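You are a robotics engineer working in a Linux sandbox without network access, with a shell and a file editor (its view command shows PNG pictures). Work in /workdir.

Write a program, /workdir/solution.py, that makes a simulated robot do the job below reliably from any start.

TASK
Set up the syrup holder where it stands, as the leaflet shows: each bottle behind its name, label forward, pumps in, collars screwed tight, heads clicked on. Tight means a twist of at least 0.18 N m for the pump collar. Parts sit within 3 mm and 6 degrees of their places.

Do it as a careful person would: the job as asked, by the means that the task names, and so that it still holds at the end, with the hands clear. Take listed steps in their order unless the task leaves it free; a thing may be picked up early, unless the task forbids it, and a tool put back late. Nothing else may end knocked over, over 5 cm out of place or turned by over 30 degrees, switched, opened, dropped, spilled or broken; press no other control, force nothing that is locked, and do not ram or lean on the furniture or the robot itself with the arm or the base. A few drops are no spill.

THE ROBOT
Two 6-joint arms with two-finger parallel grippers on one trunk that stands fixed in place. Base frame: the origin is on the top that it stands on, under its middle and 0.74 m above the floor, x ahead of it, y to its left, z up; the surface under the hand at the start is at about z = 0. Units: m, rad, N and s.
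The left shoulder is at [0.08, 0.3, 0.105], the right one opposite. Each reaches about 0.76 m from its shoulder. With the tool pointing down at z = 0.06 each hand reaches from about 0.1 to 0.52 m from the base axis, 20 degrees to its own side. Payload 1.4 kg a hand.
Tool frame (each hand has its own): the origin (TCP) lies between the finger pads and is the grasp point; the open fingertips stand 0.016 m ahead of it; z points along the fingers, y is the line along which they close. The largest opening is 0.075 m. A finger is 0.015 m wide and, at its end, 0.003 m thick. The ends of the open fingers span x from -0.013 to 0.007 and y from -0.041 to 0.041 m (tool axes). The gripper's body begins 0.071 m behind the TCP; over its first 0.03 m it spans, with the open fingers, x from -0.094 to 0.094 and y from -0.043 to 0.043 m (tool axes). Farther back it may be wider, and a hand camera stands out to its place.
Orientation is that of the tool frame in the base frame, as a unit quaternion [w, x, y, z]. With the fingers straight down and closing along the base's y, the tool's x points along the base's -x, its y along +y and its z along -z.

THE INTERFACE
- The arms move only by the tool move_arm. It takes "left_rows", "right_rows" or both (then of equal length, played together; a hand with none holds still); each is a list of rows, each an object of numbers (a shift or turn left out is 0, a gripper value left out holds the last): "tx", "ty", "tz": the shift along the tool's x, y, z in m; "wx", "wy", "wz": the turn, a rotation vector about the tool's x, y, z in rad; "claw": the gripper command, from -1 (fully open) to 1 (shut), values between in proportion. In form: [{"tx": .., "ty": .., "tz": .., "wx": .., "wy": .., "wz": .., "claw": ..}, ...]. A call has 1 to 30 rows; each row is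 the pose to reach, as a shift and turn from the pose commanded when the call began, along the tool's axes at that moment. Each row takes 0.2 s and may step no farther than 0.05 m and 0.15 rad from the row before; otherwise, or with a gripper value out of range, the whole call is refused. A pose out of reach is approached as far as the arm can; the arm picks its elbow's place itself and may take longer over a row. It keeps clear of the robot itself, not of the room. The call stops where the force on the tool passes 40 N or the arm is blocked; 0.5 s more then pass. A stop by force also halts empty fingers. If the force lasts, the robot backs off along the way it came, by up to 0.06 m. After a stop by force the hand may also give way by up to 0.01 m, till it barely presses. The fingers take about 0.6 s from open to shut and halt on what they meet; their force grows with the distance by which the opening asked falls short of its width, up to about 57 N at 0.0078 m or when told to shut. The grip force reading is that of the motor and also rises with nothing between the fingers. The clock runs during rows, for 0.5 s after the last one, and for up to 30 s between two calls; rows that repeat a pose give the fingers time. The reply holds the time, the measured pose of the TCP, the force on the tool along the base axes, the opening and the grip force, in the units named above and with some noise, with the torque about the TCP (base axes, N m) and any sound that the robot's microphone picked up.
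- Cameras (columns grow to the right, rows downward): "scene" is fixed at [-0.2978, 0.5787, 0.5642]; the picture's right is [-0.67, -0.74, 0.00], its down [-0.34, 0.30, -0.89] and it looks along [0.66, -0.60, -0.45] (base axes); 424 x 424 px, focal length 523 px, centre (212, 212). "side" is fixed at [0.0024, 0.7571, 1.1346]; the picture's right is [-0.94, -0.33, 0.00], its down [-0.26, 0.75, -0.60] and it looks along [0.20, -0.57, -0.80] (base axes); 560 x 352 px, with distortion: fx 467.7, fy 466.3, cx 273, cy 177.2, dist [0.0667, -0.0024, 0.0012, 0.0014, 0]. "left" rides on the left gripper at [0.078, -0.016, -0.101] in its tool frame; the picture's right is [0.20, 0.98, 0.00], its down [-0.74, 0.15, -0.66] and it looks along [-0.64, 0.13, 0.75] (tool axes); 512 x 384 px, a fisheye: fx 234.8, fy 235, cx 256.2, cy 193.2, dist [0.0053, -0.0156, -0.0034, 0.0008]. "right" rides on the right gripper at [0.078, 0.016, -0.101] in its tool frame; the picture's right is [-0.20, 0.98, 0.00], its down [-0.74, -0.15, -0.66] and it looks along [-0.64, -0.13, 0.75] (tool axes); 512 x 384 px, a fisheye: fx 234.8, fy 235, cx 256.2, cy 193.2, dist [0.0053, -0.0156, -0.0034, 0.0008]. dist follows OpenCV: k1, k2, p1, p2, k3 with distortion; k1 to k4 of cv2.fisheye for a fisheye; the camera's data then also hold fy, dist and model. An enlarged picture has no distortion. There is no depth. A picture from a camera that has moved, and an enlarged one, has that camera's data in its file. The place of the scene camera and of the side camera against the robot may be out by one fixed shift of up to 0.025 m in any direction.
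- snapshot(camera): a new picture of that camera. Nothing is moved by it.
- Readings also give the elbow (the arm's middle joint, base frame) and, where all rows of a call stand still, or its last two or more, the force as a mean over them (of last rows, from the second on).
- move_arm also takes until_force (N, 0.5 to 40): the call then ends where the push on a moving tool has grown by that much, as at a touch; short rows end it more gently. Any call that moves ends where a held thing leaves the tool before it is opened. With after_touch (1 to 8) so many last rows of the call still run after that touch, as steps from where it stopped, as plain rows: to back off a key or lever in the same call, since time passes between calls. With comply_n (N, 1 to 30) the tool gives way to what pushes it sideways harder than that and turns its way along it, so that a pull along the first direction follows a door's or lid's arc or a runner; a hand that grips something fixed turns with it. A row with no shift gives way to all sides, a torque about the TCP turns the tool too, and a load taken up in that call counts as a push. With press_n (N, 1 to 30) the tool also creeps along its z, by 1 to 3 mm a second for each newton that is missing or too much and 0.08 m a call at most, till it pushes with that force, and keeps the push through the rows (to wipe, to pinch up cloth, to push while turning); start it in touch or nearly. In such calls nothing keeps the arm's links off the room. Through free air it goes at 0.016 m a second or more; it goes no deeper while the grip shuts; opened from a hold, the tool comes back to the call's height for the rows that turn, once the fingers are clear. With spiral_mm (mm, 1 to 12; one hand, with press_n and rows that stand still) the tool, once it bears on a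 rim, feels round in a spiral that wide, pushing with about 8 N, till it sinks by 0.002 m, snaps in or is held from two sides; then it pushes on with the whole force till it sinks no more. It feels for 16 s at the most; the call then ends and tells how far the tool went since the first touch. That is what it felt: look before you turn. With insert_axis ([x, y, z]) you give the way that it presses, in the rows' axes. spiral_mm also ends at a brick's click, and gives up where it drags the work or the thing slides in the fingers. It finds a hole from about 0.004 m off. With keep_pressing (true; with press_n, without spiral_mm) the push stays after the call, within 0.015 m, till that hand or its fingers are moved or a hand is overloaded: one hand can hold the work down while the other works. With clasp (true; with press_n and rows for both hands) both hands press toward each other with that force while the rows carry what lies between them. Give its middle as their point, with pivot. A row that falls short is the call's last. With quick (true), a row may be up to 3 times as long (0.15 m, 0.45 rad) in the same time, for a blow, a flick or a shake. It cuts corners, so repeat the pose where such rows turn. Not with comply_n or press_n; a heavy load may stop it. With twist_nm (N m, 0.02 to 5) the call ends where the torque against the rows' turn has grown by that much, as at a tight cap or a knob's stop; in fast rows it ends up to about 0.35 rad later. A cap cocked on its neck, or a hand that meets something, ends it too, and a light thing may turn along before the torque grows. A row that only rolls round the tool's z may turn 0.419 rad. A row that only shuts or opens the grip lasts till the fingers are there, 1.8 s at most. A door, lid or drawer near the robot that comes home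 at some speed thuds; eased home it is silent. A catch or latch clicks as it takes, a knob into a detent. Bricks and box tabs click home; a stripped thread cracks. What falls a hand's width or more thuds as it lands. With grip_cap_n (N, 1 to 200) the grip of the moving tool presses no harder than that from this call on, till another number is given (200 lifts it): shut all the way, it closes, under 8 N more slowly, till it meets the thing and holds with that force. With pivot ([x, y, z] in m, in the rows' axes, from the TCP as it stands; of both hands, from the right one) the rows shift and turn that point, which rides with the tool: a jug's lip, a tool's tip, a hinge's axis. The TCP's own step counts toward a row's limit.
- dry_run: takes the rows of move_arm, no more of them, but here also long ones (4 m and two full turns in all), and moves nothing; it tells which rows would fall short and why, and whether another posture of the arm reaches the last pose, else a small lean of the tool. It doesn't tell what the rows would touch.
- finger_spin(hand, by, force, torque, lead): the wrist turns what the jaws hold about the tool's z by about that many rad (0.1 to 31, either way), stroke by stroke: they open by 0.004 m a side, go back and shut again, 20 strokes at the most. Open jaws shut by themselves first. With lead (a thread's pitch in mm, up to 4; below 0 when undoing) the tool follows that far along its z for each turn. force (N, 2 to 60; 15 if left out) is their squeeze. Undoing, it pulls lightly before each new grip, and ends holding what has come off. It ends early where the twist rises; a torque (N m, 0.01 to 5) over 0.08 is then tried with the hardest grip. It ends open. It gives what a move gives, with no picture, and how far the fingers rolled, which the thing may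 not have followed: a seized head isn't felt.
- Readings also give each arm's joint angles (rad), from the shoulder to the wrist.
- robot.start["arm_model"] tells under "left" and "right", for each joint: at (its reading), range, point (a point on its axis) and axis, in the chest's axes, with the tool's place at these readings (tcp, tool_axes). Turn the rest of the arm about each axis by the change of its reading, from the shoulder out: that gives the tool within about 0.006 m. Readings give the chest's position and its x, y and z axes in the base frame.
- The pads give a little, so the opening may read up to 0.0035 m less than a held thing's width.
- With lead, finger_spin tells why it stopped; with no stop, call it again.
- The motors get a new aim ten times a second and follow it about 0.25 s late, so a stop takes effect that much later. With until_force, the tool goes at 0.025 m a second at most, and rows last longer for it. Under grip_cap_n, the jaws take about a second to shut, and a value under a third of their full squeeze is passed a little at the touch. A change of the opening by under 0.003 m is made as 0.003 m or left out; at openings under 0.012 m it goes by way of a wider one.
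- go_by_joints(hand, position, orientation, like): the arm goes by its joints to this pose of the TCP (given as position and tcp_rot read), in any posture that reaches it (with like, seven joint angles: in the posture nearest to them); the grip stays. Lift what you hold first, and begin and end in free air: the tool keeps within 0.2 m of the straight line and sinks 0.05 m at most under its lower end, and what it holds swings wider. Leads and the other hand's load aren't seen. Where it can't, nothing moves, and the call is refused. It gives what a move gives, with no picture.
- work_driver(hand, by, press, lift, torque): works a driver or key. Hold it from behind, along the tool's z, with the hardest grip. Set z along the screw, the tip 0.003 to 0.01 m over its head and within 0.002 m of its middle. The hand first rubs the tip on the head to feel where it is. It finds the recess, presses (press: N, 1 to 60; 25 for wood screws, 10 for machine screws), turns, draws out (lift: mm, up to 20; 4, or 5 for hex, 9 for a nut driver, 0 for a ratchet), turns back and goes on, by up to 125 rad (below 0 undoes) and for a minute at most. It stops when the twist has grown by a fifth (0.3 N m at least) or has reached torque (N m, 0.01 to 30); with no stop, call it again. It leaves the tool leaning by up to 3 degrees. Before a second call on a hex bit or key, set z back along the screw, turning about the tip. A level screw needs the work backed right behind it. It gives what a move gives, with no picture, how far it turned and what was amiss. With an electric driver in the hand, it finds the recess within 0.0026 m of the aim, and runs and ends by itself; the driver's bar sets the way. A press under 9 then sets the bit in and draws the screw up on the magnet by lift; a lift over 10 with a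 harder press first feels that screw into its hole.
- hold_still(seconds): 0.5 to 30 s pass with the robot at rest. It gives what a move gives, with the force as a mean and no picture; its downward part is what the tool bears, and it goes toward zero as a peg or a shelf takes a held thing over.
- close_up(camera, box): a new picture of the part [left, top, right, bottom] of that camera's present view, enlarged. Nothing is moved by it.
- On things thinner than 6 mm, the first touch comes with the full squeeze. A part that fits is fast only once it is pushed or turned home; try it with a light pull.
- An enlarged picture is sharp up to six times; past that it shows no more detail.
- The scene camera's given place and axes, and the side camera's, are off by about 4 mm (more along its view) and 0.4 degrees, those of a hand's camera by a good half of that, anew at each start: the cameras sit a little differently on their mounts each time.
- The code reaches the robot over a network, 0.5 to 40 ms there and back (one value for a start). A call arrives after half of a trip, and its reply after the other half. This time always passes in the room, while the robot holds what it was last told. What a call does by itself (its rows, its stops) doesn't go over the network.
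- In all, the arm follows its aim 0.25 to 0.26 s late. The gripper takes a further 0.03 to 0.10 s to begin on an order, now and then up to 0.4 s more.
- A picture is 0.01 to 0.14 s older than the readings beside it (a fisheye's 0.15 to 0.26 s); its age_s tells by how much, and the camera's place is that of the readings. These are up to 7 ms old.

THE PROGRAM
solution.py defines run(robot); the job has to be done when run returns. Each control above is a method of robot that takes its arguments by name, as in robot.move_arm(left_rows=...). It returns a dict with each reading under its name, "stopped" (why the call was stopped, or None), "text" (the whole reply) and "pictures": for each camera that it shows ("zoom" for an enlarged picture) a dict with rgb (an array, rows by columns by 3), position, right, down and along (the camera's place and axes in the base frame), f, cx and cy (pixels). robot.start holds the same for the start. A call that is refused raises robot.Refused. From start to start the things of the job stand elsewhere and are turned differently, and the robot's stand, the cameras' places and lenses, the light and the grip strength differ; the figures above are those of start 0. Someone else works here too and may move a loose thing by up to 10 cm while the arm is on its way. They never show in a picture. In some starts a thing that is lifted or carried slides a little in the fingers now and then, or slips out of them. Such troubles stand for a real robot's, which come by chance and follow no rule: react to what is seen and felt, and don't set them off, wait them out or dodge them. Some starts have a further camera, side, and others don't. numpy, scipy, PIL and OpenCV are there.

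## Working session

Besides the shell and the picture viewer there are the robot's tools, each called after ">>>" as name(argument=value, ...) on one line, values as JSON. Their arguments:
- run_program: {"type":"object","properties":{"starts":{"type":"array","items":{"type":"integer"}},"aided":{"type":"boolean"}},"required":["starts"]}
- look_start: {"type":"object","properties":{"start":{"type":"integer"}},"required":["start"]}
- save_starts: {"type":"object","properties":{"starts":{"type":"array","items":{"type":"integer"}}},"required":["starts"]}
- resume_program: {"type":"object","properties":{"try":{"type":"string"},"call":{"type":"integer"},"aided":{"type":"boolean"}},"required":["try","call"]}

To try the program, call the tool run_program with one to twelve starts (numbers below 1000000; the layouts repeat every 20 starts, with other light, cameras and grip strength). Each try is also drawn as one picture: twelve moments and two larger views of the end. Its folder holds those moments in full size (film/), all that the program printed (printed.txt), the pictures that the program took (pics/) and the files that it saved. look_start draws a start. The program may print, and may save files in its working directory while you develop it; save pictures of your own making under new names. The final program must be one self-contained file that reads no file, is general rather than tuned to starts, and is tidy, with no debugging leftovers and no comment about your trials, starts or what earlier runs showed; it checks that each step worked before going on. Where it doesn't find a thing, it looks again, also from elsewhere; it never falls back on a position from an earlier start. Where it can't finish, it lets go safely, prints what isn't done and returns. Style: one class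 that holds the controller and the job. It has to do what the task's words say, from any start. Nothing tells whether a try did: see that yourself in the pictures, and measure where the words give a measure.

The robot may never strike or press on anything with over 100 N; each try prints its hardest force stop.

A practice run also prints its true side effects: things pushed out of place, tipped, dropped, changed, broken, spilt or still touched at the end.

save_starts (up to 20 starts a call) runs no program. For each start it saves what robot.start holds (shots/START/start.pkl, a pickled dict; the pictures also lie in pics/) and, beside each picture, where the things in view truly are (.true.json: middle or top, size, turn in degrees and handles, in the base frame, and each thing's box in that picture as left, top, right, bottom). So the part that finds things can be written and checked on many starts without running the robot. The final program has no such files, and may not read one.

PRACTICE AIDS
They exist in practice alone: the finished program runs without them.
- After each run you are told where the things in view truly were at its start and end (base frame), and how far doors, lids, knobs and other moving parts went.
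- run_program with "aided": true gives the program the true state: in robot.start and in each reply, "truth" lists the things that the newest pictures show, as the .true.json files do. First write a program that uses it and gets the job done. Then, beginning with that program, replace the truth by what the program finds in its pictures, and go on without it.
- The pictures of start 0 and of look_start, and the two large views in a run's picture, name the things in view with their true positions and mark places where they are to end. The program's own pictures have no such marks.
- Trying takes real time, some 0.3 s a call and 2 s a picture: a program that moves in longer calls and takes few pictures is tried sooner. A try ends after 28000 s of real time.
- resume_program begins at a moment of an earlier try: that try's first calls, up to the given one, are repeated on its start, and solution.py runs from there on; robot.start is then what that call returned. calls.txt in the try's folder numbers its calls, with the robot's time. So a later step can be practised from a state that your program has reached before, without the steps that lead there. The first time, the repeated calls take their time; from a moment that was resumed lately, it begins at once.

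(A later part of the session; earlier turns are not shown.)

```bash
cd /workdir; ls; ls dev runs; cat dev/kin.py; cat dev/lab.py
```

```text
dev
mont.py
pics
runs
shots
solution.py
start0
dev:
__pycache__
cal5.pkl
cal5b.pkl
kin.py
lab.py
ov.py
t1.py
t2.py
t3.py
t4.py
t5.py
t6.py
vis.py

runs:
002_start1
003_start2
004_start2
005_start2
006_start2
import numpy as np, pickle
from scipy.spatial.transform import Rotation as Rot
def rv(v): return Rot.from_rotvec(v).as_matrix()
def T_(R,p):
    T=np.eye(4);T[:3,:3]=R;T[:3,3]=p;return T
IDX=[0,1,3,4,5,6]
class Arm:
    def __init__(s,m,chest=(0,0,0.105)):
        s.at=np.array(m['at'])[IDX]; s.rng=np.array(m['range'])[IDX]
        s.pt=np.array(m['point'])[IDX]+chest; s.ax=np.array(m['axis'])[IDX]
        s.ax/=np.linalg.norm(s.ax,axis=1)[:,None]
        R=np.array(m['tool_axes']).T; u,_,v=np.linalg.svd(R)
        s.T0=T_(u@v,np.array(m['tcp'])+chest)
    def fk(s,q,jac=False):
        T=np.eye(4);P=[];A=[]
        for i in range(6):
            P.append(T[:3,:3]@s.pt[i]+T[:3,3]);A.append(T[:3,:3]@s.ax[i])
            a=s.ax[i];K=np.array([[0,-a[2],a[1]],[a[2],0,-a[0]],[-a[1],a[0],0]]);d=q[i]-s.at[i]
            R=np.eye(3)+np.sin(d)*K+(1-np.cos(d))*K@K
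            T=T@T_(R,s.pt[i]-R@s.pt[i])
        T=T@s.T0
        if not jac: return T
        P=np.array(P);A=np.array(A)
        return T,np.vstack([np.cross(A,T[:3,3]-P).T,A.T]),P
    def ik(s,T,q0=None):
        q=(s.at if q0 is None else q0).copy()
        for it in range(60):
            F,J,_=s.fk(q,True)
            e=np.r_[T[:3,3]-F[:3,3],0.2*Rot.from_matrix(T[:3,:3]@F[:3,:3].T).as_rotvec()]
            if np.linalg.norm(e)<1e-5: return q,0
            J[3:]*=0.2
            d=np.linalg.solve(J.T@J+1e-5*np.eye(6),J.T@e)
            q=q+d/max(1,np.abs(d).max()/0.4)
        return q,np.linalg.norm(e)
    def margin(s,q): return np.minimum(q-s.rng[:,0],s.rng[:,1]-q)
DOWN=np.diag([-1.,1,-1])
def ori(az=0,tilt=0,roll=0):
    """tool z leaning by tilt toward azimuth az, then rolled (ccw seen from above)"""
    return rv([0,0,np.radians(az)])@rv([0,-np.radians(tilt),0])@rv([0,0,np.radians(roll)])@DOWN
if __name__=='__main__':
    st=pickle.load(open('../shots/2/start.pkl','rb'))
    L=Arm(st['arm_model']['left']);R=Arm(st['arm_model']['right'])
    print(L.fk(np.array([0.007, 0.389, 1.269, 1.511, 1.566, 0.005]))[:3,3])
    for roll in (0,90):
      print('roll',roll,'min..max tilt for r (rows), z (cols)')
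      zs=[.1,.13,.15,.17,.19,.21,.25,.29,.33]
      print('    ',zs)
      for r in [.15,.2,.25,.3,.35,.4,.45,.5,.55,.6]:
        row=[]
        for z in zs:
            ok=[]
            for t in range(-10,100,2):
                q,e=L.ik(T_(ori(0,t,roll),[0.06+r,0.3,z]))
                if e<1e-4 and L.margin(q).min()>0.03: ok.append(t)
            row.append(f'{min(ok)}..{max(ok)}' if ok else '-')
        print(r,row)
import numpy as np, pickle, time, os
from scipy.spatial.transform import Rotation as Rot
from kin import *
np.set_printoptions(precision=4,suppress=True,linewidth=170)
BASE={'left':np.array([0.06,0.3]),'right':np.array([0.06,-0.3])}
def inv(T):
    R=T[:3,:3].T; return T_(R,-R@T[:3,3])
def rlog(R): return Rot.from_matrix(R).as_rotvec()
def azim(h,p): return np.degrees(np.arctan2(p[1]-BASE[h][1],p[0]-BASE[h][0]))
def radial(h,p,tilt,roll=0,daz=0): return T_(ori(azim(h,p)+daz,tilt,roll),p)
class Lab:
    def __init__(s,robot):
        s.r=robot; s.last=dict(robot.start); s.log=[]; s.n=0
        m=robot.start.get('arm_model') or pickle.load(open('/workdir/shots/2/start.pkl','rb'))['arm_model']
        s.arm={h:Arm(m[h]) for h in BASE}
        s.t0=time.time()
    def call(s,name,**k):
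        t=time.time()
        r=getattr(s.r,name)(**k); s.n+=1
        s.last.update({a:b for a,b in r.items()})
        s.log.append((s.n,name,k,{a:b for a,b in s.last.items() if a not in('pictures','arm_model')},{c:{a:b for a,b in p.items() if a!='rgb'} for c,p in r['pictures'].items()},time.time()-t))
        extra=[l for l in r['text'].split('\n') if not l.startswith(('t:','left_','right_','chest','left joints','right joints','truth','taken')) and 'times; it' not in l]
        if extra or r['stopped']: print('   !',s.n,name,r['stopped'],extra)
        return r
    def save(s): pickle.dump(s.log,open('log.pkl','wb')); print('real time',time.time()-s.t0)
    def pose(s,h):
        q=s.last[h+'_tcp_rot']; return T_(Rot.from_quat([q[1],q[2],q[3],q[0]]).as_matrix(),s.last[h+'_position'])
    def q(s,h): return np.array(s.last[h+'_joint angles'])[IDX]
    def row(s,D,claw=None):
        w=rlog(D[:3,:3]); r=dict(zip(('tx','ty','tz','wx','wy','wz'),map(float,np.r_[D[:3,3],w])))
        if claw is not None: r['claw']=float(claw)
        return r
    def path(s,h,way,step=0.03,turn=0.12,claw=None,hold=0,**k):
        M=s.pose(h); P=[]; A=M
        for B in way:
            w=rlog(B[:3,:3]@A[:3,:3].T); d=B[:3,3]-A[:3,3]
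            n=max(1,int(np.ceil(max(np.linalg.norm(d)/step,np.linalg.norm(w)/turn))))
            P+=[T_(rv(w*i/n)@A[:3,:3],A[:3,3]+d*i/n) for i in range(1,n+1)]; A=B
        P+=[P[-1]]*hold
        while P:
            c,P=P[:30],P[30:]
            r=s.call('move_arm',**{h+'_rows':[s.row(inv(M)@T,claw) for T in c]},**k); M=c[-1]
            if r['stopped']: break
        return r
    def err(s,h,T):
        M=s.pose(h); return np.r_[(T[:3,3]-M[:3,3])*1000,np.degrees(rlog(T[:3,:3]@M[:3,:3].T))]
    def go(s,h,*way,fix=1,**k):
        s.path(h,way,**k)
        for i in range(fix):
            s.path(h,way[-1:])
        print(s.n,h,'at',s.pose(h)[:3,3],'err',np.round(s.err(h,way[-1]),1),'q',s.q(h),'F',s.last[h+'_contact_force'])
    def grip(s,h,w,n=3,**k):
        r=s.call('move_arm',**{h+'_rows':[{'claw':float(np.clip(1-2*w/0.075,-1,1))}]*n},**k)
        print(s.n,'grip',h,r[h+'_gripper_width'],r[h+'_grip_force']); return r
    def snap(s,c):
        p=s.call('snapshot',camera=c)['pictures'][c]; s.__dict__.setdefault('cams',{})[c]=p; return p
    def zoom(s,c,box): return s.call('close_up',camera=c,box=[int(round(b)) for b in box])['pictures']['zoom']
    def zoom_at(s,c,P,half):
        p=s.__dict__.get('cams',{}).get(c) or s.r.start['pictures'][c]
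        u=project(p,np.array([P]))[0]; H,W=p['rgb'].shape[:2]
        u=np.clip(u,half,[W-half,H-half])
        return s.zoom(c,[u[0]-half,u[1]-half,u[0]+half,u[1]+half])
    def truth(s,name=''):
        return [t for t in s.last.get('truth',[]) if name in t['name']]
    def show(s,name=''):
        for t in s.truth(name): print('    ',t['name'],t['centre'],t.get('yaw'),t.get('tilt'),t.get('foot_top_z'),{k:v for k,v in t.items() if k not in('name','centre','yaw','tilt','foot_top_z','size','box')})
def camT(p): 
    R=np.array([p['right'],p['down'],p['along']]).T; u,_,v=np.linalg.svd(R); return T_(u@v,p['position'])
def project(p,P,T=None):
    T=camT(p) if T is None else T
    X=(np.asarray(P)-T[:3,3])@T[:3,:3]; fy=p.get('fy',p['f'])
    if p.get('model')=='fisheye':
        r=np.hypot(X[:,0],X[:,1])+1e-12; th=np.arctan2(r,X[:,2]); k=p['dist']
        g=th*(1+k[0]*th**2+k[1]*th**4+k[2]*th**6+k[3]*th**8)/r; x,y=X[:,0]*g,X[:,1]*g
    else:
        x,y=X[:,0]/X[:,2],X[:,1]/X[:,2]
        if p.get('model')=='radial':
            k=p['dist']; r2=x*x+y*y; g=1+k[0]*r2+k[1]*r2**2+k[4]*r2**3
            x,y=x*g+2*k[2]*x*y+k[3]*(r2+2*x*x),y*g+k[2]*(r2+2*y*y)+2*k[3]*x*y
    return np.c_[p['f']*x+p['cx'],fy*y+p['cy']]
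```

```bash
cd /workdir; cat dev/vis.py; cat dev/ov.py; cat mont.py; cat solution.py
```

```text
from ov import *
from scipy.spatial import ConvexHull
from scipy.ndimage import map_coordinates, gaussian_filter1d
def xf(T,P): return np.asarray(P)@T[:3,:3].T+T[:3,3]
def hull(V):
    E=ConvexHull(V).equations; return np.unique(np.round(E,7),axis=0)
def boxV(lo,hi): return np.array([[x,y,z] for x in(lo[0],hi[0]) for y in(lo[1],hi[1]) for z in(lo[2],hi[2])],float)
def cylV(r,z0,z1,r1=None,n=12):
    t=np.arange(n)*2*np.pi/n; r1=r if r1 is None else r1
    return np.r_[np.c_[r*np.cos(t),r*np.sin(t),np.full(n,z0)],np.c_[r1*np.cos(t),r1*np.sin(t),np.full(n,z1)]]
def hidden(P,eye,solids,grow=0.0):
    """solids: list of (T, planes)"""
    out=np.zeros(len(P),bool)
    for T,H in solids:
        n=H[:,:3]@T[:3,:3].T; d=H[:,3]-n@T[:3,3]-grow
        a=P@n.T+d; b=eye@n.T+d
        with np.errstate(divide='ignore',invalid='ignore'): t=a/(a-b)
        lo=np.where(a>0,np.where(b>0,2,t),0).max(1); hi=np.where((b>0)&(a<=0),t,1).min(1)
        out|=lo<hi
    return out
FING=[[(0.007,0.016,0.003),(-0.006,0.016,0.003),(0.007,-0.012,0.009),(-0.02,-0.012,0.009)],
      [(0.007,-0.012,0.009),(-0.02,-0.012,0.009),(0.007,-0.058,0.024),(-0.06,-0.04,0.018),(-0.06,-0.058,0.024)],
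      [(0.007,-0.07,0.024),(0.007,-0.058,0.024),(-0.094,-0.07,0.024),(-0.094,-0.052,0.024),(-0.06,-0.04,0.018)]]
def gripperV(w):
    V=[np.array([[x,s*(w/2+k*t),z] for x,z,t in f for k in(0,1)]) for f in FING for s in(1,-1)]
    return V+[boxV([-0.094,-0.05,-0.1],[0.007,0.05,-0.06]),boxV([-0.075,-0.03,-0.25],[-0.012,0.03,-0.1])]
def rays(p,u):
    x=(u[:,0]-p['cx'])/p['f']; y=(u[:,1]-p['cy'])/p.get('fy',p['f'])
    if p.get('model')=='fisheye':
        rd=np.hypot(x,y)+1e-12; th=rd.copy(); k=p['dist']
        for i in range(5): th=rd/(1+k[0]*th**2+k[1]*th**4+k[2]*th**6+k[3]*th**8)
        return np.c_[x/rd*np.sin(th),y/rd*np.sin(th),np.cos(th)]
    d=np.c_[x,y,np.ones(len(x))]; return d/np.linalg.norm(d,axis=1)[:,None]
def feat(p):
    if 'log' not in p:
        p['log']=np.log(p['rgb'].astype(np.float32)+25)
    return p['log']
OFF=0.5
def sample(im,u):
    u=(u-OFF).astype(np.float32)
    return cv2.remap(im,u[...,0],u[...,1],cv2.INTER_LINEAR,borderMode=cv2.BORDER_REPLICATE)
def inview(p,u,m=3):
    H,W=p['rgb'].shape[:2]
    ok=(u[...,0]>m)&(u[...,0]<W-m)&(u[...,1]>m)&(u[...,1]<H-m)
    if p.get('model')=='fisheye': ok&=np.hypot(u[...,0]-W/2,u[...,1]-H/2)<W/2-m-3
    return ok
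DARK=np.array([1,1,1])/3.;WOOD=np.array([1.2,0,-1.2]);YEL=np.array([-.6,-.4,1.])
def seg(a,b,inward,w,step=0.004,trim=0.002):
    a,b=np.array(a,float),np.array(b,float);L=np.linalg.norm(b-a);t=(b-a)/L
    n=max(2,int(L/step)); s=np.linspace(trim,L-trim,n)
    return np.c_[a+s[:,None]*t,np.tile(t,(n,1)),np.tile(inward,(n,1)),np.tile(w,(n,1))]
def box_sil(lo,hi,eye,w,step=0.004):
    lo,hi=np.array(lo,float),np.array(hi,float); out=[]; B=(lo,hi)
    for ax in range(3):
        o=[a for a in range(3) if a!=ax]
        for i in (0,1):
            for j in (0,1):
                f1=(eye[o[0]]-B[i][o[0]])*(2*i-1)>0; f2=(eye[o[1]]-B[j][o[1]])*(2*j-1)>0
                if f1==f2: continue
                a=lo.copy();a[o[0]]=B[i][o[0]];a[o[1]]=B[j][o[1]];b=a.copy();b[ax]=hi[ax]
                inw=np.zeros(3);inw[o[0]]=1-2*i;inw[o[1]]=1-2*j
                out.append(seg(a,b,inw,w,step))
    return np.vstack(out)
def ring(c,r,w,n=32,a0=0,a1=2*np.pi,inw=None):
    t=a0+(np.arange(n)+.5)/n*(a1-a0); R=np.c_[np.cos(t),np.sin(t),0*t]
    return np.c_[np.array(c)+r*R,np.c_[-R[:,1],R[:,0],0*t],-R,np.tile(w,(n,1))]
def cyl_sil(c,r,z0,z1,eye,w,n=16):
    d=eye[:2]-c[:2]; az=np.arctan2(d[1],d[0]); h=np.arccos(min(1,r/np.hypot(*d))); out=[]
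    if h>0.05:
        for s in(1,-1):
            R=np.array([np.cos(az+s*h),np.sin(az+s*h),0]); out.append(seg(np.r_[c[:2],z0]+r*R,np.r_[c[:2],z1]+r*R,-R,w,0.002,0.001))
        out.append(ring([c[0],c[1],z0],r,w,n,az-h,az+h))
    out.append(ring([c[0],c[1],z1],r,w,n,az+h,az-h+2*np.pi))
    return np.vstack(out)
def measure(p,T,E,W,sig=0.8):
    """edges in world; returns for each the offset profile"""
    P,t,inw,w=E[:,:3],E[:,3:6],E[:,6:9],E[:,9:12]
    u=project(p,P,T); tt=project(p,P+t*1e-4,T)-u; tt/=np.linalg.norm(tt,axis=1)[:,None]+1e-12
    n=np.c_[tt[:,1],-tt[:,0]]; n*=-np.sign(((project(p,P+inw*1e-4,T)-u)*n).sum(1))[:,None]
    s=np.arange(-W-3,W+3.01,0.5)
    prof=sum(sample(feat(p),u[:,None]+s[None,:,None]*n[:,None]+k*tt[:,None]) for k in(-1.5,0,1.5))/3
    g=gaussian_filter1d((prof*w[:,None]).sum(2),sig*2,axis=1,order=1,mode='nearest')*2
    return u,n,tt,s,g
def fit_cam(p,T,edges,solids,Ws=(25,15,8,4,3,2),prior=(0.01,0.06),verbose=False):
    T0=T.copy()
    for W in Ws:
        eye=T[:3,3]; E=edges(eye); P=E[:,:3]
        ok=((P-eye)@T[:3,2]>0.02)&inview(p,project(p,P,T))&~hidden(P,eye,solids(T),0.002)
        E=E[ok]; P=E[:,:3]
        if len(E)<10: return T,None
        u,n,tt,s,g=measure(p,T,E,W)
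        sc=g*np.exp(-0.5*(s/W)**2)*(abs(s)<=W); k=np.clip(sc.argmax(1),1,len(s)-2); i=np.arange(len(k))
        a,b,c=g[i,k-1],g[i,k],g[i,k+1]
        off=s[k]+0.5*np.clip(0.5*(a-c)/np.minimum(a-2*b+c,-1e-9),-1,1)
        good=(b>0.02)&(abs(s[k])<W)
        x=u+off[:,None]*n; m=np.cross(rays(p,x),rays(p,x+tt)); m/=np.linalg.norm(m,axis=1)[:,None]
        scale=1/np.abs((rays(p,x+n)*m).sum(1))
        for it in range(6):
            X=P-T[:3,3]; D=np.linalg.norm(X,axis=1); mw=m@T[:3,:3].T*(scale/D)[:,None]
            r=(X*mw).sum(1); J=-np.c_[mw,np.cross(X,mw)]
            c_=max(0.6,W/4); wt=good*np.minimum(b/0.08,1)/(1+(r/c_)**2)**2/c_**2/4
            pr=np.r_[[prior[0]]*3,[prior[1]]*3]**-2.; e0=np.r_[T[:3,3]-T0[:3,3],rlog(T[:3,:3]@T0[:3,:3].T)]
            A=J.T@(J*wt[:,None])+np.diag(pr); d=-np.linalg.solve(A,J.T@(wt*r)+pr*e0)
            T=T_(rv(d[3:])@T[:3,:3],T[:3,3]+d[:3])
    inl=good&(abs(r)<1)
    return T,dict(x=x,u=u,inl=inl,rms=np.sqrt(np.mean(r[inl]**2)),A=A,r=r,E=E)
def ortho(p,T,o,ex,ey,size,res=0.0002):
    gx,gy=np.meshgrid((np.arange(int(size[0]/res))+.5)*res,(np.arange(int(size[1]/res))+.5)*res)
    P=np.array(o)+gx.reshape(-1,1)*np.array(ex)+gy.reshape(-1,1)*np.array(ey)
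    u=project(p,P,T).reshape(*gx.shape,2); return sample(p['rgb'],u)*inview(p,u,0)[...,None].astype(np.uint8)
def runpics(run):
    L=pickle.load(open(run+'/log.pkl','rb')); fs=sorted(glob.glob(run+'/pics/*.png')); fs=[f for f in fs if not f.split('/')[-1].startswith('000')]
    out=[]; L=[l for l in L if l[4]]
    assert len(L)==len(fs),(len(L),len(fs))
    for l,f in zip(L,fs):
        p=load(f); p['cam']=h=l[2]['camera']; p['name']=f.split('/')[-1][:-4]; p['last']=l[3]
        if h in BASE:
            q=l[3][h+'_tcp_rot']; p['tool']=T_(Rot.from_quat([q[1],q[2],q[3],q[0]]).as_matrix(),l[3][h+'_position']); p['w']=l[3][h+'_gripper_width']; p['q']=np.array(l[3][h+'_joint angles'])[IDX]
        out.append(p)
    return out
import json, cv2, glob
from lab import *
def load(f):
    p=json.load(open(f[:-4]+'.json')); p['rgb']=cv2.imread(f)[:,:,::-1].copy(); return p
def box_edges(lo,hi):
    E=[]
    for ax in range(3):
        o=[a for a in range(3) if a!=ax]
        for i in (0,1):
            for j in (0,1):
                a=np.array(lo,float);a[o[0]]=(lo,hi)[i][o[0]];a[o[1]]=(lo,hi)[j][o[1]];b=a.copy();b[ax]=hi[ax];E.append(np.linspace(a,b,20))
    return E
def circle(c,r,n=40):
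    t=np.linspace(0,2*np.pi,n); return np.c_[c[0]+r*np.cos(t),c[1]+r*np.sin(t),np.full(n,c[2])]
def draw(p,curves,T=None,col=(0,255,0),sc=2,im=None):
    if im is None: im=cv2.resize(p['rgb'],None,fx=sc,fy=sc,interpolation=cv2.INTER_CUBIC)
    TT=camT(p) if T is None else T
    for c in curves:
        ok=((c-TT[:3,3])@TT[:3,2])>0.01
        if ok.sum()<2: continue
        u=np.clip(project(p,c[ok],T)*sc-0.5,-5000,5000)
        cv2.polylines(im,[np.int32(u*8)],False,col,1,cv2.LINE_AA,3)
    return im
def tile(ims,cols,out):
    h=max(i.shape[0] for i in ims);w=max(i.shape[1] for i in ims);rows=-(-len(ims)//cols)
    W=np.zeros((rows*h,cols*w,3),np.uint8)
    for i,im in enumerate(ims): W[i//cols*h:i//cols*h+im.shape[0],i%cols*w:i%cols*w+im.shape[1]]=im
    cv2.imwrite(out,W[:,:,::-1])
if __name__=='__main__':
    C=box_edges([.19,-.23,0],[.48,.23,.008])+box_edges([.229,-.113,.008],[.301,.113,.042])+[circle([x,.185,.026],.0185) for x in(.223,.291,.353)]+[circle([.42,y,.138],.014) for y in(.014,.102,.19)]+[circle([.425,y,.175],.004) for y in(-.062,-.127,-.192)]
    fs=['088_left','092_left','101_left','105_left','120_right','126_right']
    tile([draw(load(f'/workdir/runs/004_start2/pics/{f}.png'),C,sc=1.25) for f in fs],3,'/workdir/pics/m.png')
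import sys
from PIL import Image, ImageDraw
def mont(files,out,cols=3,scale=1.0,label=True):
    ims=[Image.open(f).convert('RGB') for f in files]
    ims=[im.resize((int(im.width*scale),int(im.height*scale)),Image.LANCZOS) for im in ims]
    w=max(i.width for i in ims);h=max(i.height for i in ims)
    rows=(len(ims)+cols-1)//cols
    W=Image.new('RGB',(w*cols,h*rows))
    d=ImageDraw.Draw(W)
    for i,im in enumerate(ims):
        W.paste(im,((i%cols)*w,(i//cols)*h))
        if label: d.text(((i%cols)*w+2,(i//cols)*h+2),files[i].split('/')[-1],fill=(255,255,0))
    W.save(out)
if __name__=='__main__':
    mont(sys.argv[4:],sys.argv[1],int(sys.argv[2]),float(sys.argv[3]))
import sys; sys.path.insert(0,'/workdir/dev')
from lab import *
def run(robot):
    s=Lab(robot)
    for h,y in (('left',0.297),('right',-0.297)):
        s.go(h,T_(ori(0,5),[0.38,y,0.145]),T_(ori(0,30),[0.33,y,0.22]),fix=0)
    h='right'
    s.go(h,radial(h,[0.25,-0.2,0.2],30),radial(h,[0.3,-0.15,0.13],30,daz=-20)); s.snap(h); s.zoom(h,[76,0,436,260])
    for z in (0.03,0.1,0.155): s.zoom_at(h,[0.425,-0.127,z],45)
    s.go(h,radial(h,[0.25,-0.2,0.2],30),T_(ori(60,30),[0.22,-0.27,0.07])); s.snap(h); s.zoom(h,[76,0,436,260])
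    s.zoom_at(h,[0.273,-0.17,0.02],45); s.zoom_at(h,[0.344,-0.196,0.02],45); s.zoom_at(h,[0.202,-0.19,0.02],65)
    s.go(h,T_(ori(10,45),[0.3,-0.24,0.075])); s.snap(h); s.zoom(h,[76,0,436,260])
    s.zoom_at(h,[0.344,-0.2,0.02],50);s.zoom_at(h,[0.425,-0.192,0.02],40)
    s.go(h,T_(ori(0,0),[0.37,-0.2,0.075])); s.snap(h); s.zoom(h,[76,0,436,260])
    s.zoom_at(h,[0.344,-0.2,0.02],60)
    s.go(h,T_(ori(0,10),[0.3,-0.25,0.15]),T_(ori(0,20),[0.25,-0.33,0.2]))
    h='left'
    s.go(h,T_(ori(-20,30),[0.33,0.12,0.18])); s.snap(h); s.zoom(h,[76,0,436,260])
    s.zoom_at(h,[0.42,0.102,0.115],45); s.zoom_at(h,[0.42,0.102,0.03],45)
    s.go(h,T_(ori(-10,45),[0.32,0.17,0.14])); s.snap(h); s.zoom(h,[76,0,436,260])
    s.zoom_at(h,[0.42,0.19,0.115],45); s.zoom_at(h,[0.42,0.19,0.03],45); s.zoom_at(h,[0.353,0.185,0.02],30)
    s.save()
```

```bash
cd /workdir; ls runs/006_start2/pics | grep png | tr '\n' ' '; cat runs/006_start2/printed.txt | cut -c1-250
```

```text
000_left.png 000_right.png 000_scene.png 000_side.png 006_right.png 007_zoom.png 008_zoom.png 009_zoom.png 010_zoom.png 013_right.png 014_zoom.png 015_zoom.png 016_zoom.png 017_zoom.png 021_right.png 022_zoom.png 023_zoom.png 024_zoom.png 027_right.png 028_zoom.png 029_zoom.png 035_left.png 036_zoom.png 037_zoom.png 038_zoom.png 042_left.png 043_zoom.png 044_zoom.png 045_zoom.png 046_zoom.png 1 left at [0.3297 0.2973 0.2206] err [ 0.3 -0.3 -0.6  0.  -0.1 -0.1] q [ 0.012 -0.258  1.702  1.176  1.578  0.012] F [1.6, 0.9, 3.3]
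2 right at [ 0.3297 -0.2966  0.2198] err [ 0.3 -0.4  0.2 -0.1  0.  -0. ] q [ 0.014 -0.26   1.707  1.171  1.578  0.012] F [1.9, -0.6, 1.4]
4 right at [ 0.3007 -0.1493  0.1299] err [-0.7 -0.7  0.1 -0.1 -0.2 -0. ] q [ 0.621 -0.248  2.056  0.846  1.77   0.361] F [0.8, 0.0, 1.4]
11 right at [ 0.2193 -0.2705  0.0677] err [ 0.7  0.5  2.3 -0.2 -0.1 -0.1] q [-0.073 -0.613  2.485  1.026  1.1   -1.065] F [-0.6, 1.7, 0.7]
   ! 17 move_arm None ["right hand out of reach, approached as far as the arm can: row 4 (row 4: the arm would meet the robot's body; short by 0.008 m and 0.087 rad)"]
   ! 18 move_arm None ["right hand out of reach, approached as far as the arm can: row 1 (row 1: the arm would meet the robot's body; short by 0.01 m and 0.105 rad)"]
18 right at [ 0.2566 -0.2616  0.0735] err [ 43.4  21.6   1.5   6.6  -6.2 -30.3] q [ 0.024 -0.691  2.552  0.733  1.22  -0.606] F [1.4, -2.1, 2.1]
24 right at [ 0.3373 -0.2067  0.0985] err [ 32.7   6.7 -23.5   1.9  -7.2   0. ] q [0.281 0.363 1.529 1.381 1.569 0.281] F [-24.4, -4.9, 13.6]
29 right at [ 0.2488 -0.3293  0.1982] err [ 1.2 -0.7  1.8 -0.7 -0.8 -0.5] q [-0.178 -0.393  1.836  1.37   1.497 -0.173] F [-1.2, 2.6, -4.5]
31 left at [0.3301 0.1198 0.1794] err [-0.1  0.2  0.6  0.3 -0.   0.2] q [ 0.625 -0.093  1.735  0.988  1.702  0.237] F [-1.3, 1.3, 0.3]
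37 left at [0.3207 0.1708 0.1395] err [-0.7 -0.8  0.5 -0.1  0.2 -0.4] q [ 0.581 -0.443  2.258  0.581  1.861  0.297] F [2.7, -3.7, 2.1]
real time 46.67718005180359
```

View /workdir/start0/pics/000_scene.png

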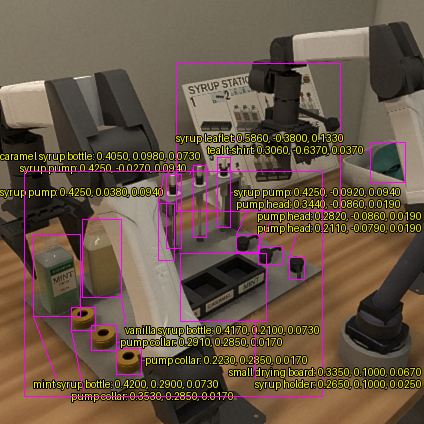

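```bash
cd /workdir; P=runs/006_start2/pics; python3 mont.py pics/m.png 3 1.0 $P/007_zoom.png $P/008_zoom.png $P/009_zoom.png $P/010_zoom.png $P/014_zoom.png $P/015_zoom.png $P/016_zoom.png $P/017_zoom.png $P/023_zoom.png; python3 mont.py pics/m2.png 3 1.0 $P/036_zoom.png $P/037_zoom.png $P/038_zoom.png $P/043_zoom.png $P/044_zoom.png $P/046_zoom.png
```

```text
(no output)
```

View /workdir/pics/m.png

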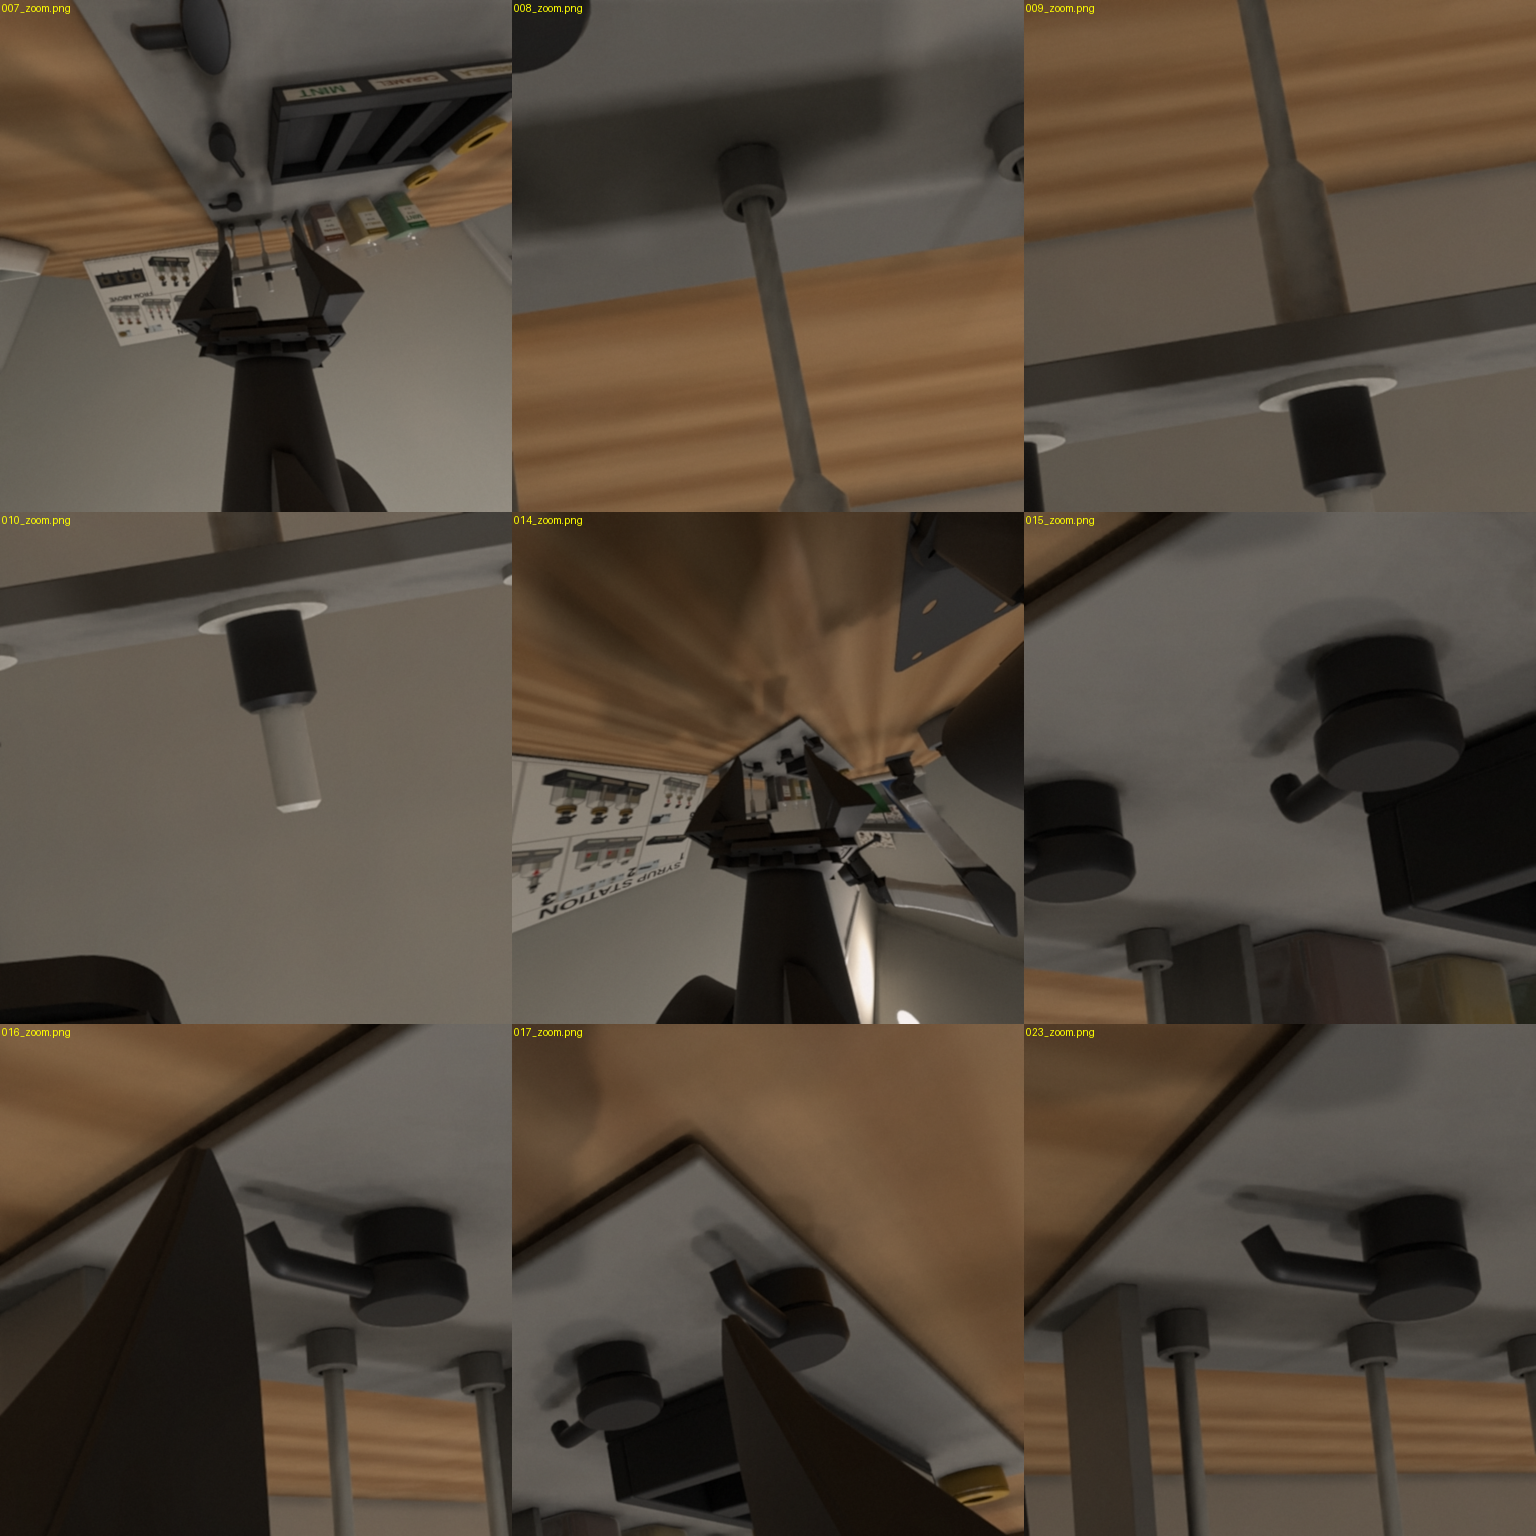

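View /workdir/pics/m2.png

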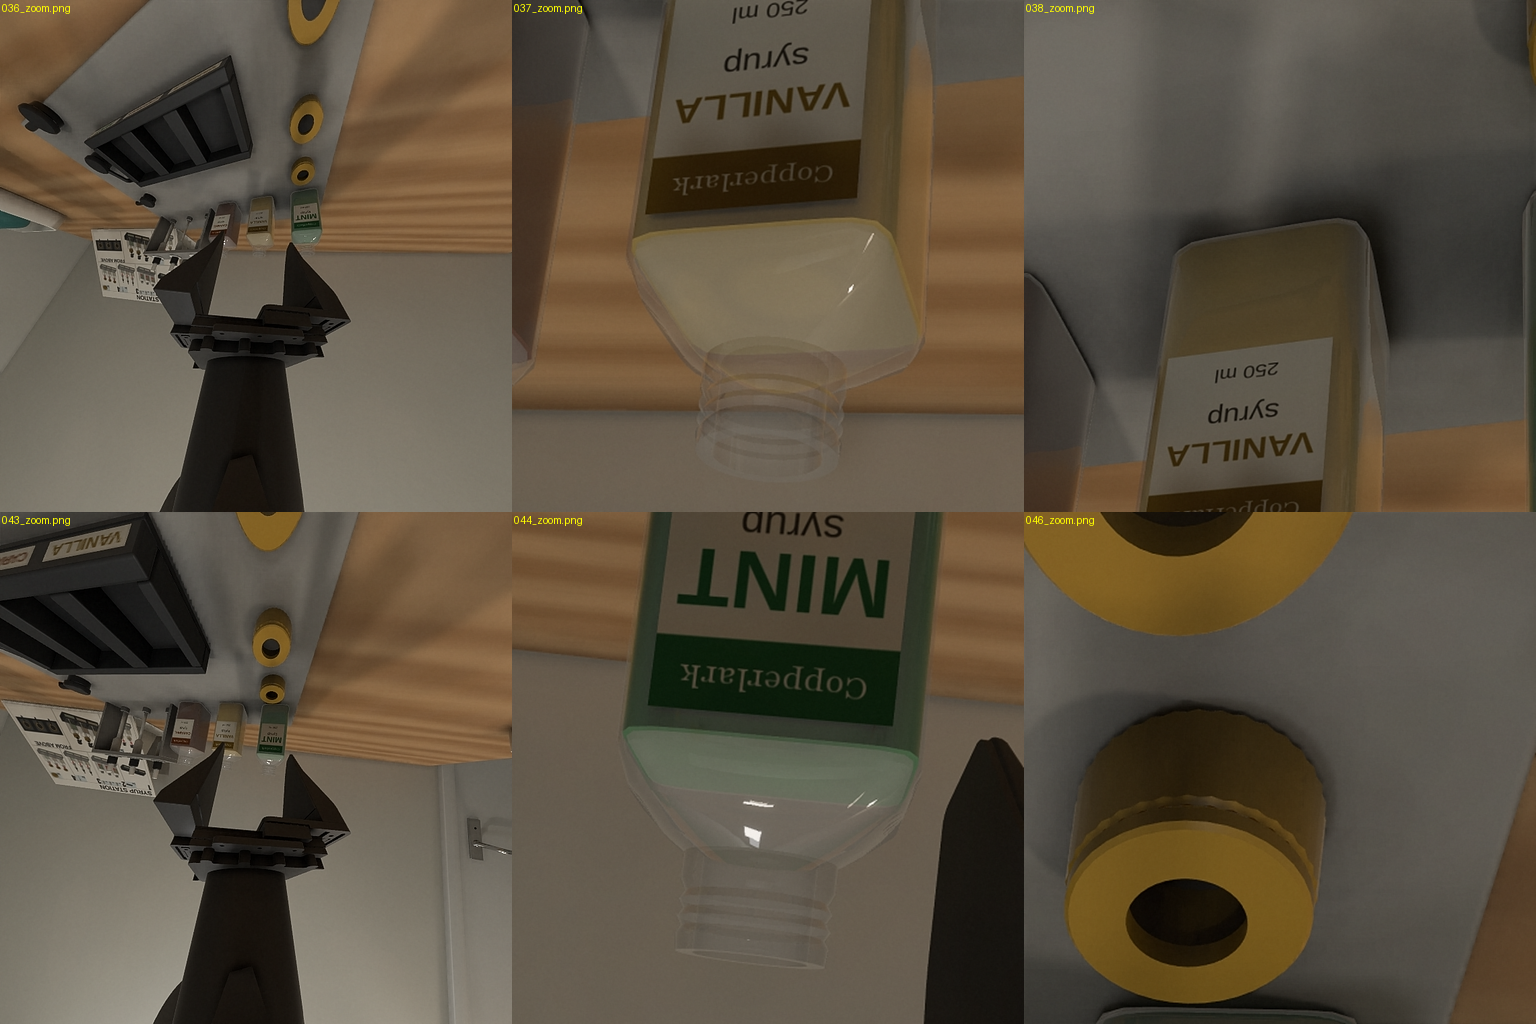

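```bash
cd /workdir/dev; cat t4.py | head -60; cat t6.py
```

```text
from vis import *
ps=pickle.load(open('cal5b.pkl','rb'))
m=pickle.load(open('../shots/2/start.pkl','rb'))['arm_model']
for h in BASE:
    A=Arm(m[h]); prev=None
    for p in ps:
        if p['cam']!=h or p.get('model'): continue
        e=np.r_[p['X'][:3,3]-p['tool'][:3,3],rlog(p['X'][:3,:3]@p['tool'][:3,:3].T)]
        F,J,_=A.fk(p['q'],True); dq=np.degrees(np.linalg.solve(J,e))
        print(p['name'],p['info']['inl'].sum(),np.round(e[:3]*1e3,1),np.round(np.degrees(e[3:]),1),'dq',np.round(dq,1),'dir',np.sign(p['q']-prev).astype(int) if prev is not None else '',np.round(p['q'],1)); prev=p['q']
from vis import *
from scipy.optimize import least_squares
ps=pickle.load(open('cal5b.pkl','rb'))
m=pickle.load(open('../shots/2/start.pkl','rb'))['arm_model']
def twist(d): return T_(rv(d[3:6]),d[:3])
for h in BASE:
    A=Arm(m[h]); prev=None; D=[]
    for p in ps:
        if p['cam']!=h or p.get('model'): continue
        if prev is not None and p['name'][:3] not in ('196','202','228'):
            F,J,P=A.fk(p['q'],True)
            # gravity torque from point masses
            masses=[(P[2],1.0,2),(P[3],0.9,3),(P[5],0.6,5),(F[:3,3]-0.1*F[:3,2]-0.044*F[:3,0],0.7,6)]
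            tau=np.array([sum(np.cross(c-P[j],[0,0,-9.8*mm])@J[3:,j] for c,mm,k in masses if j<k) for j in range(6)])
            D.append((p,np.clip((p['q']-prev)/0.02,-1,1),tau,J,F))
        prev=p['q']
    def design(d,use):
        p,dr,tau,J,F=d; R=F[:3,:3]; cols=[]
        if 'q' in use: cols.append(J*np.radians(2))
        if 'dir' in use: cols.append(J*dr*np.radians(0.5))
        if 'tau' in use: cols.append(J*tau*np.radians(0.3))
        if 'tool' in use: cols.append(np.block([[R*0.01,0*R],[0*R,R*np.radians(3)]]))
        if 'gain' in use: cols.append(J*(p['q']-[0.8,0,1.5,1.2,1.57,0])*np.radians(1))
        if 'base' in use:
            c=F[:3,3]-np.r_[BASE[h],0]; cols.append(np.block([[np.eye(3)*0.005,np.radians(1)*np.cross(np.eye(3),c).T],[0*R,np.eye(3)*np.radians(1)]]))
        return np.hstack(cols)
    W=np.r_[[1/0.0005]*3,[1/np.radians(0.1)]*3]
    Y=np.array([np.r_[d[0]['X'][:3,3]-d[0]['tool'][:3,3],rlog(d[0]['X'][:3,:3]@d[0]['tool'][:3,:3].T)] for d in D])
    for use in (['q'],['tool'],['q','tool'],['q','tool','dir'],['q','tool','tau'],['q','tool','dir','tau'],['q','tool','dir','tau','gain'],['q','tool','dir','tau','base']):
        X=np.vstack([design(d,use)*W[:,None] for d in D]); y=(Y*W).ravel()
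        x=np.linalg.solve(X.T@X+np.eye(X.shape[1]),X.T@y); r=(y-X@x).reshape(-1,6)/W
        print(h,use,np.round(r[:,:3].std(0)*1e3,2),np.round(np.degrees(r[:,3:].std(0)),2))
        if len(use)==4: print('  q deg',x[:6]*2,'\n  dir deg',x[6:12]*.5,'\n  tau',x[12:18]*.3,'\n  tool',x[18:21]*10,x[21:24]*3)
```

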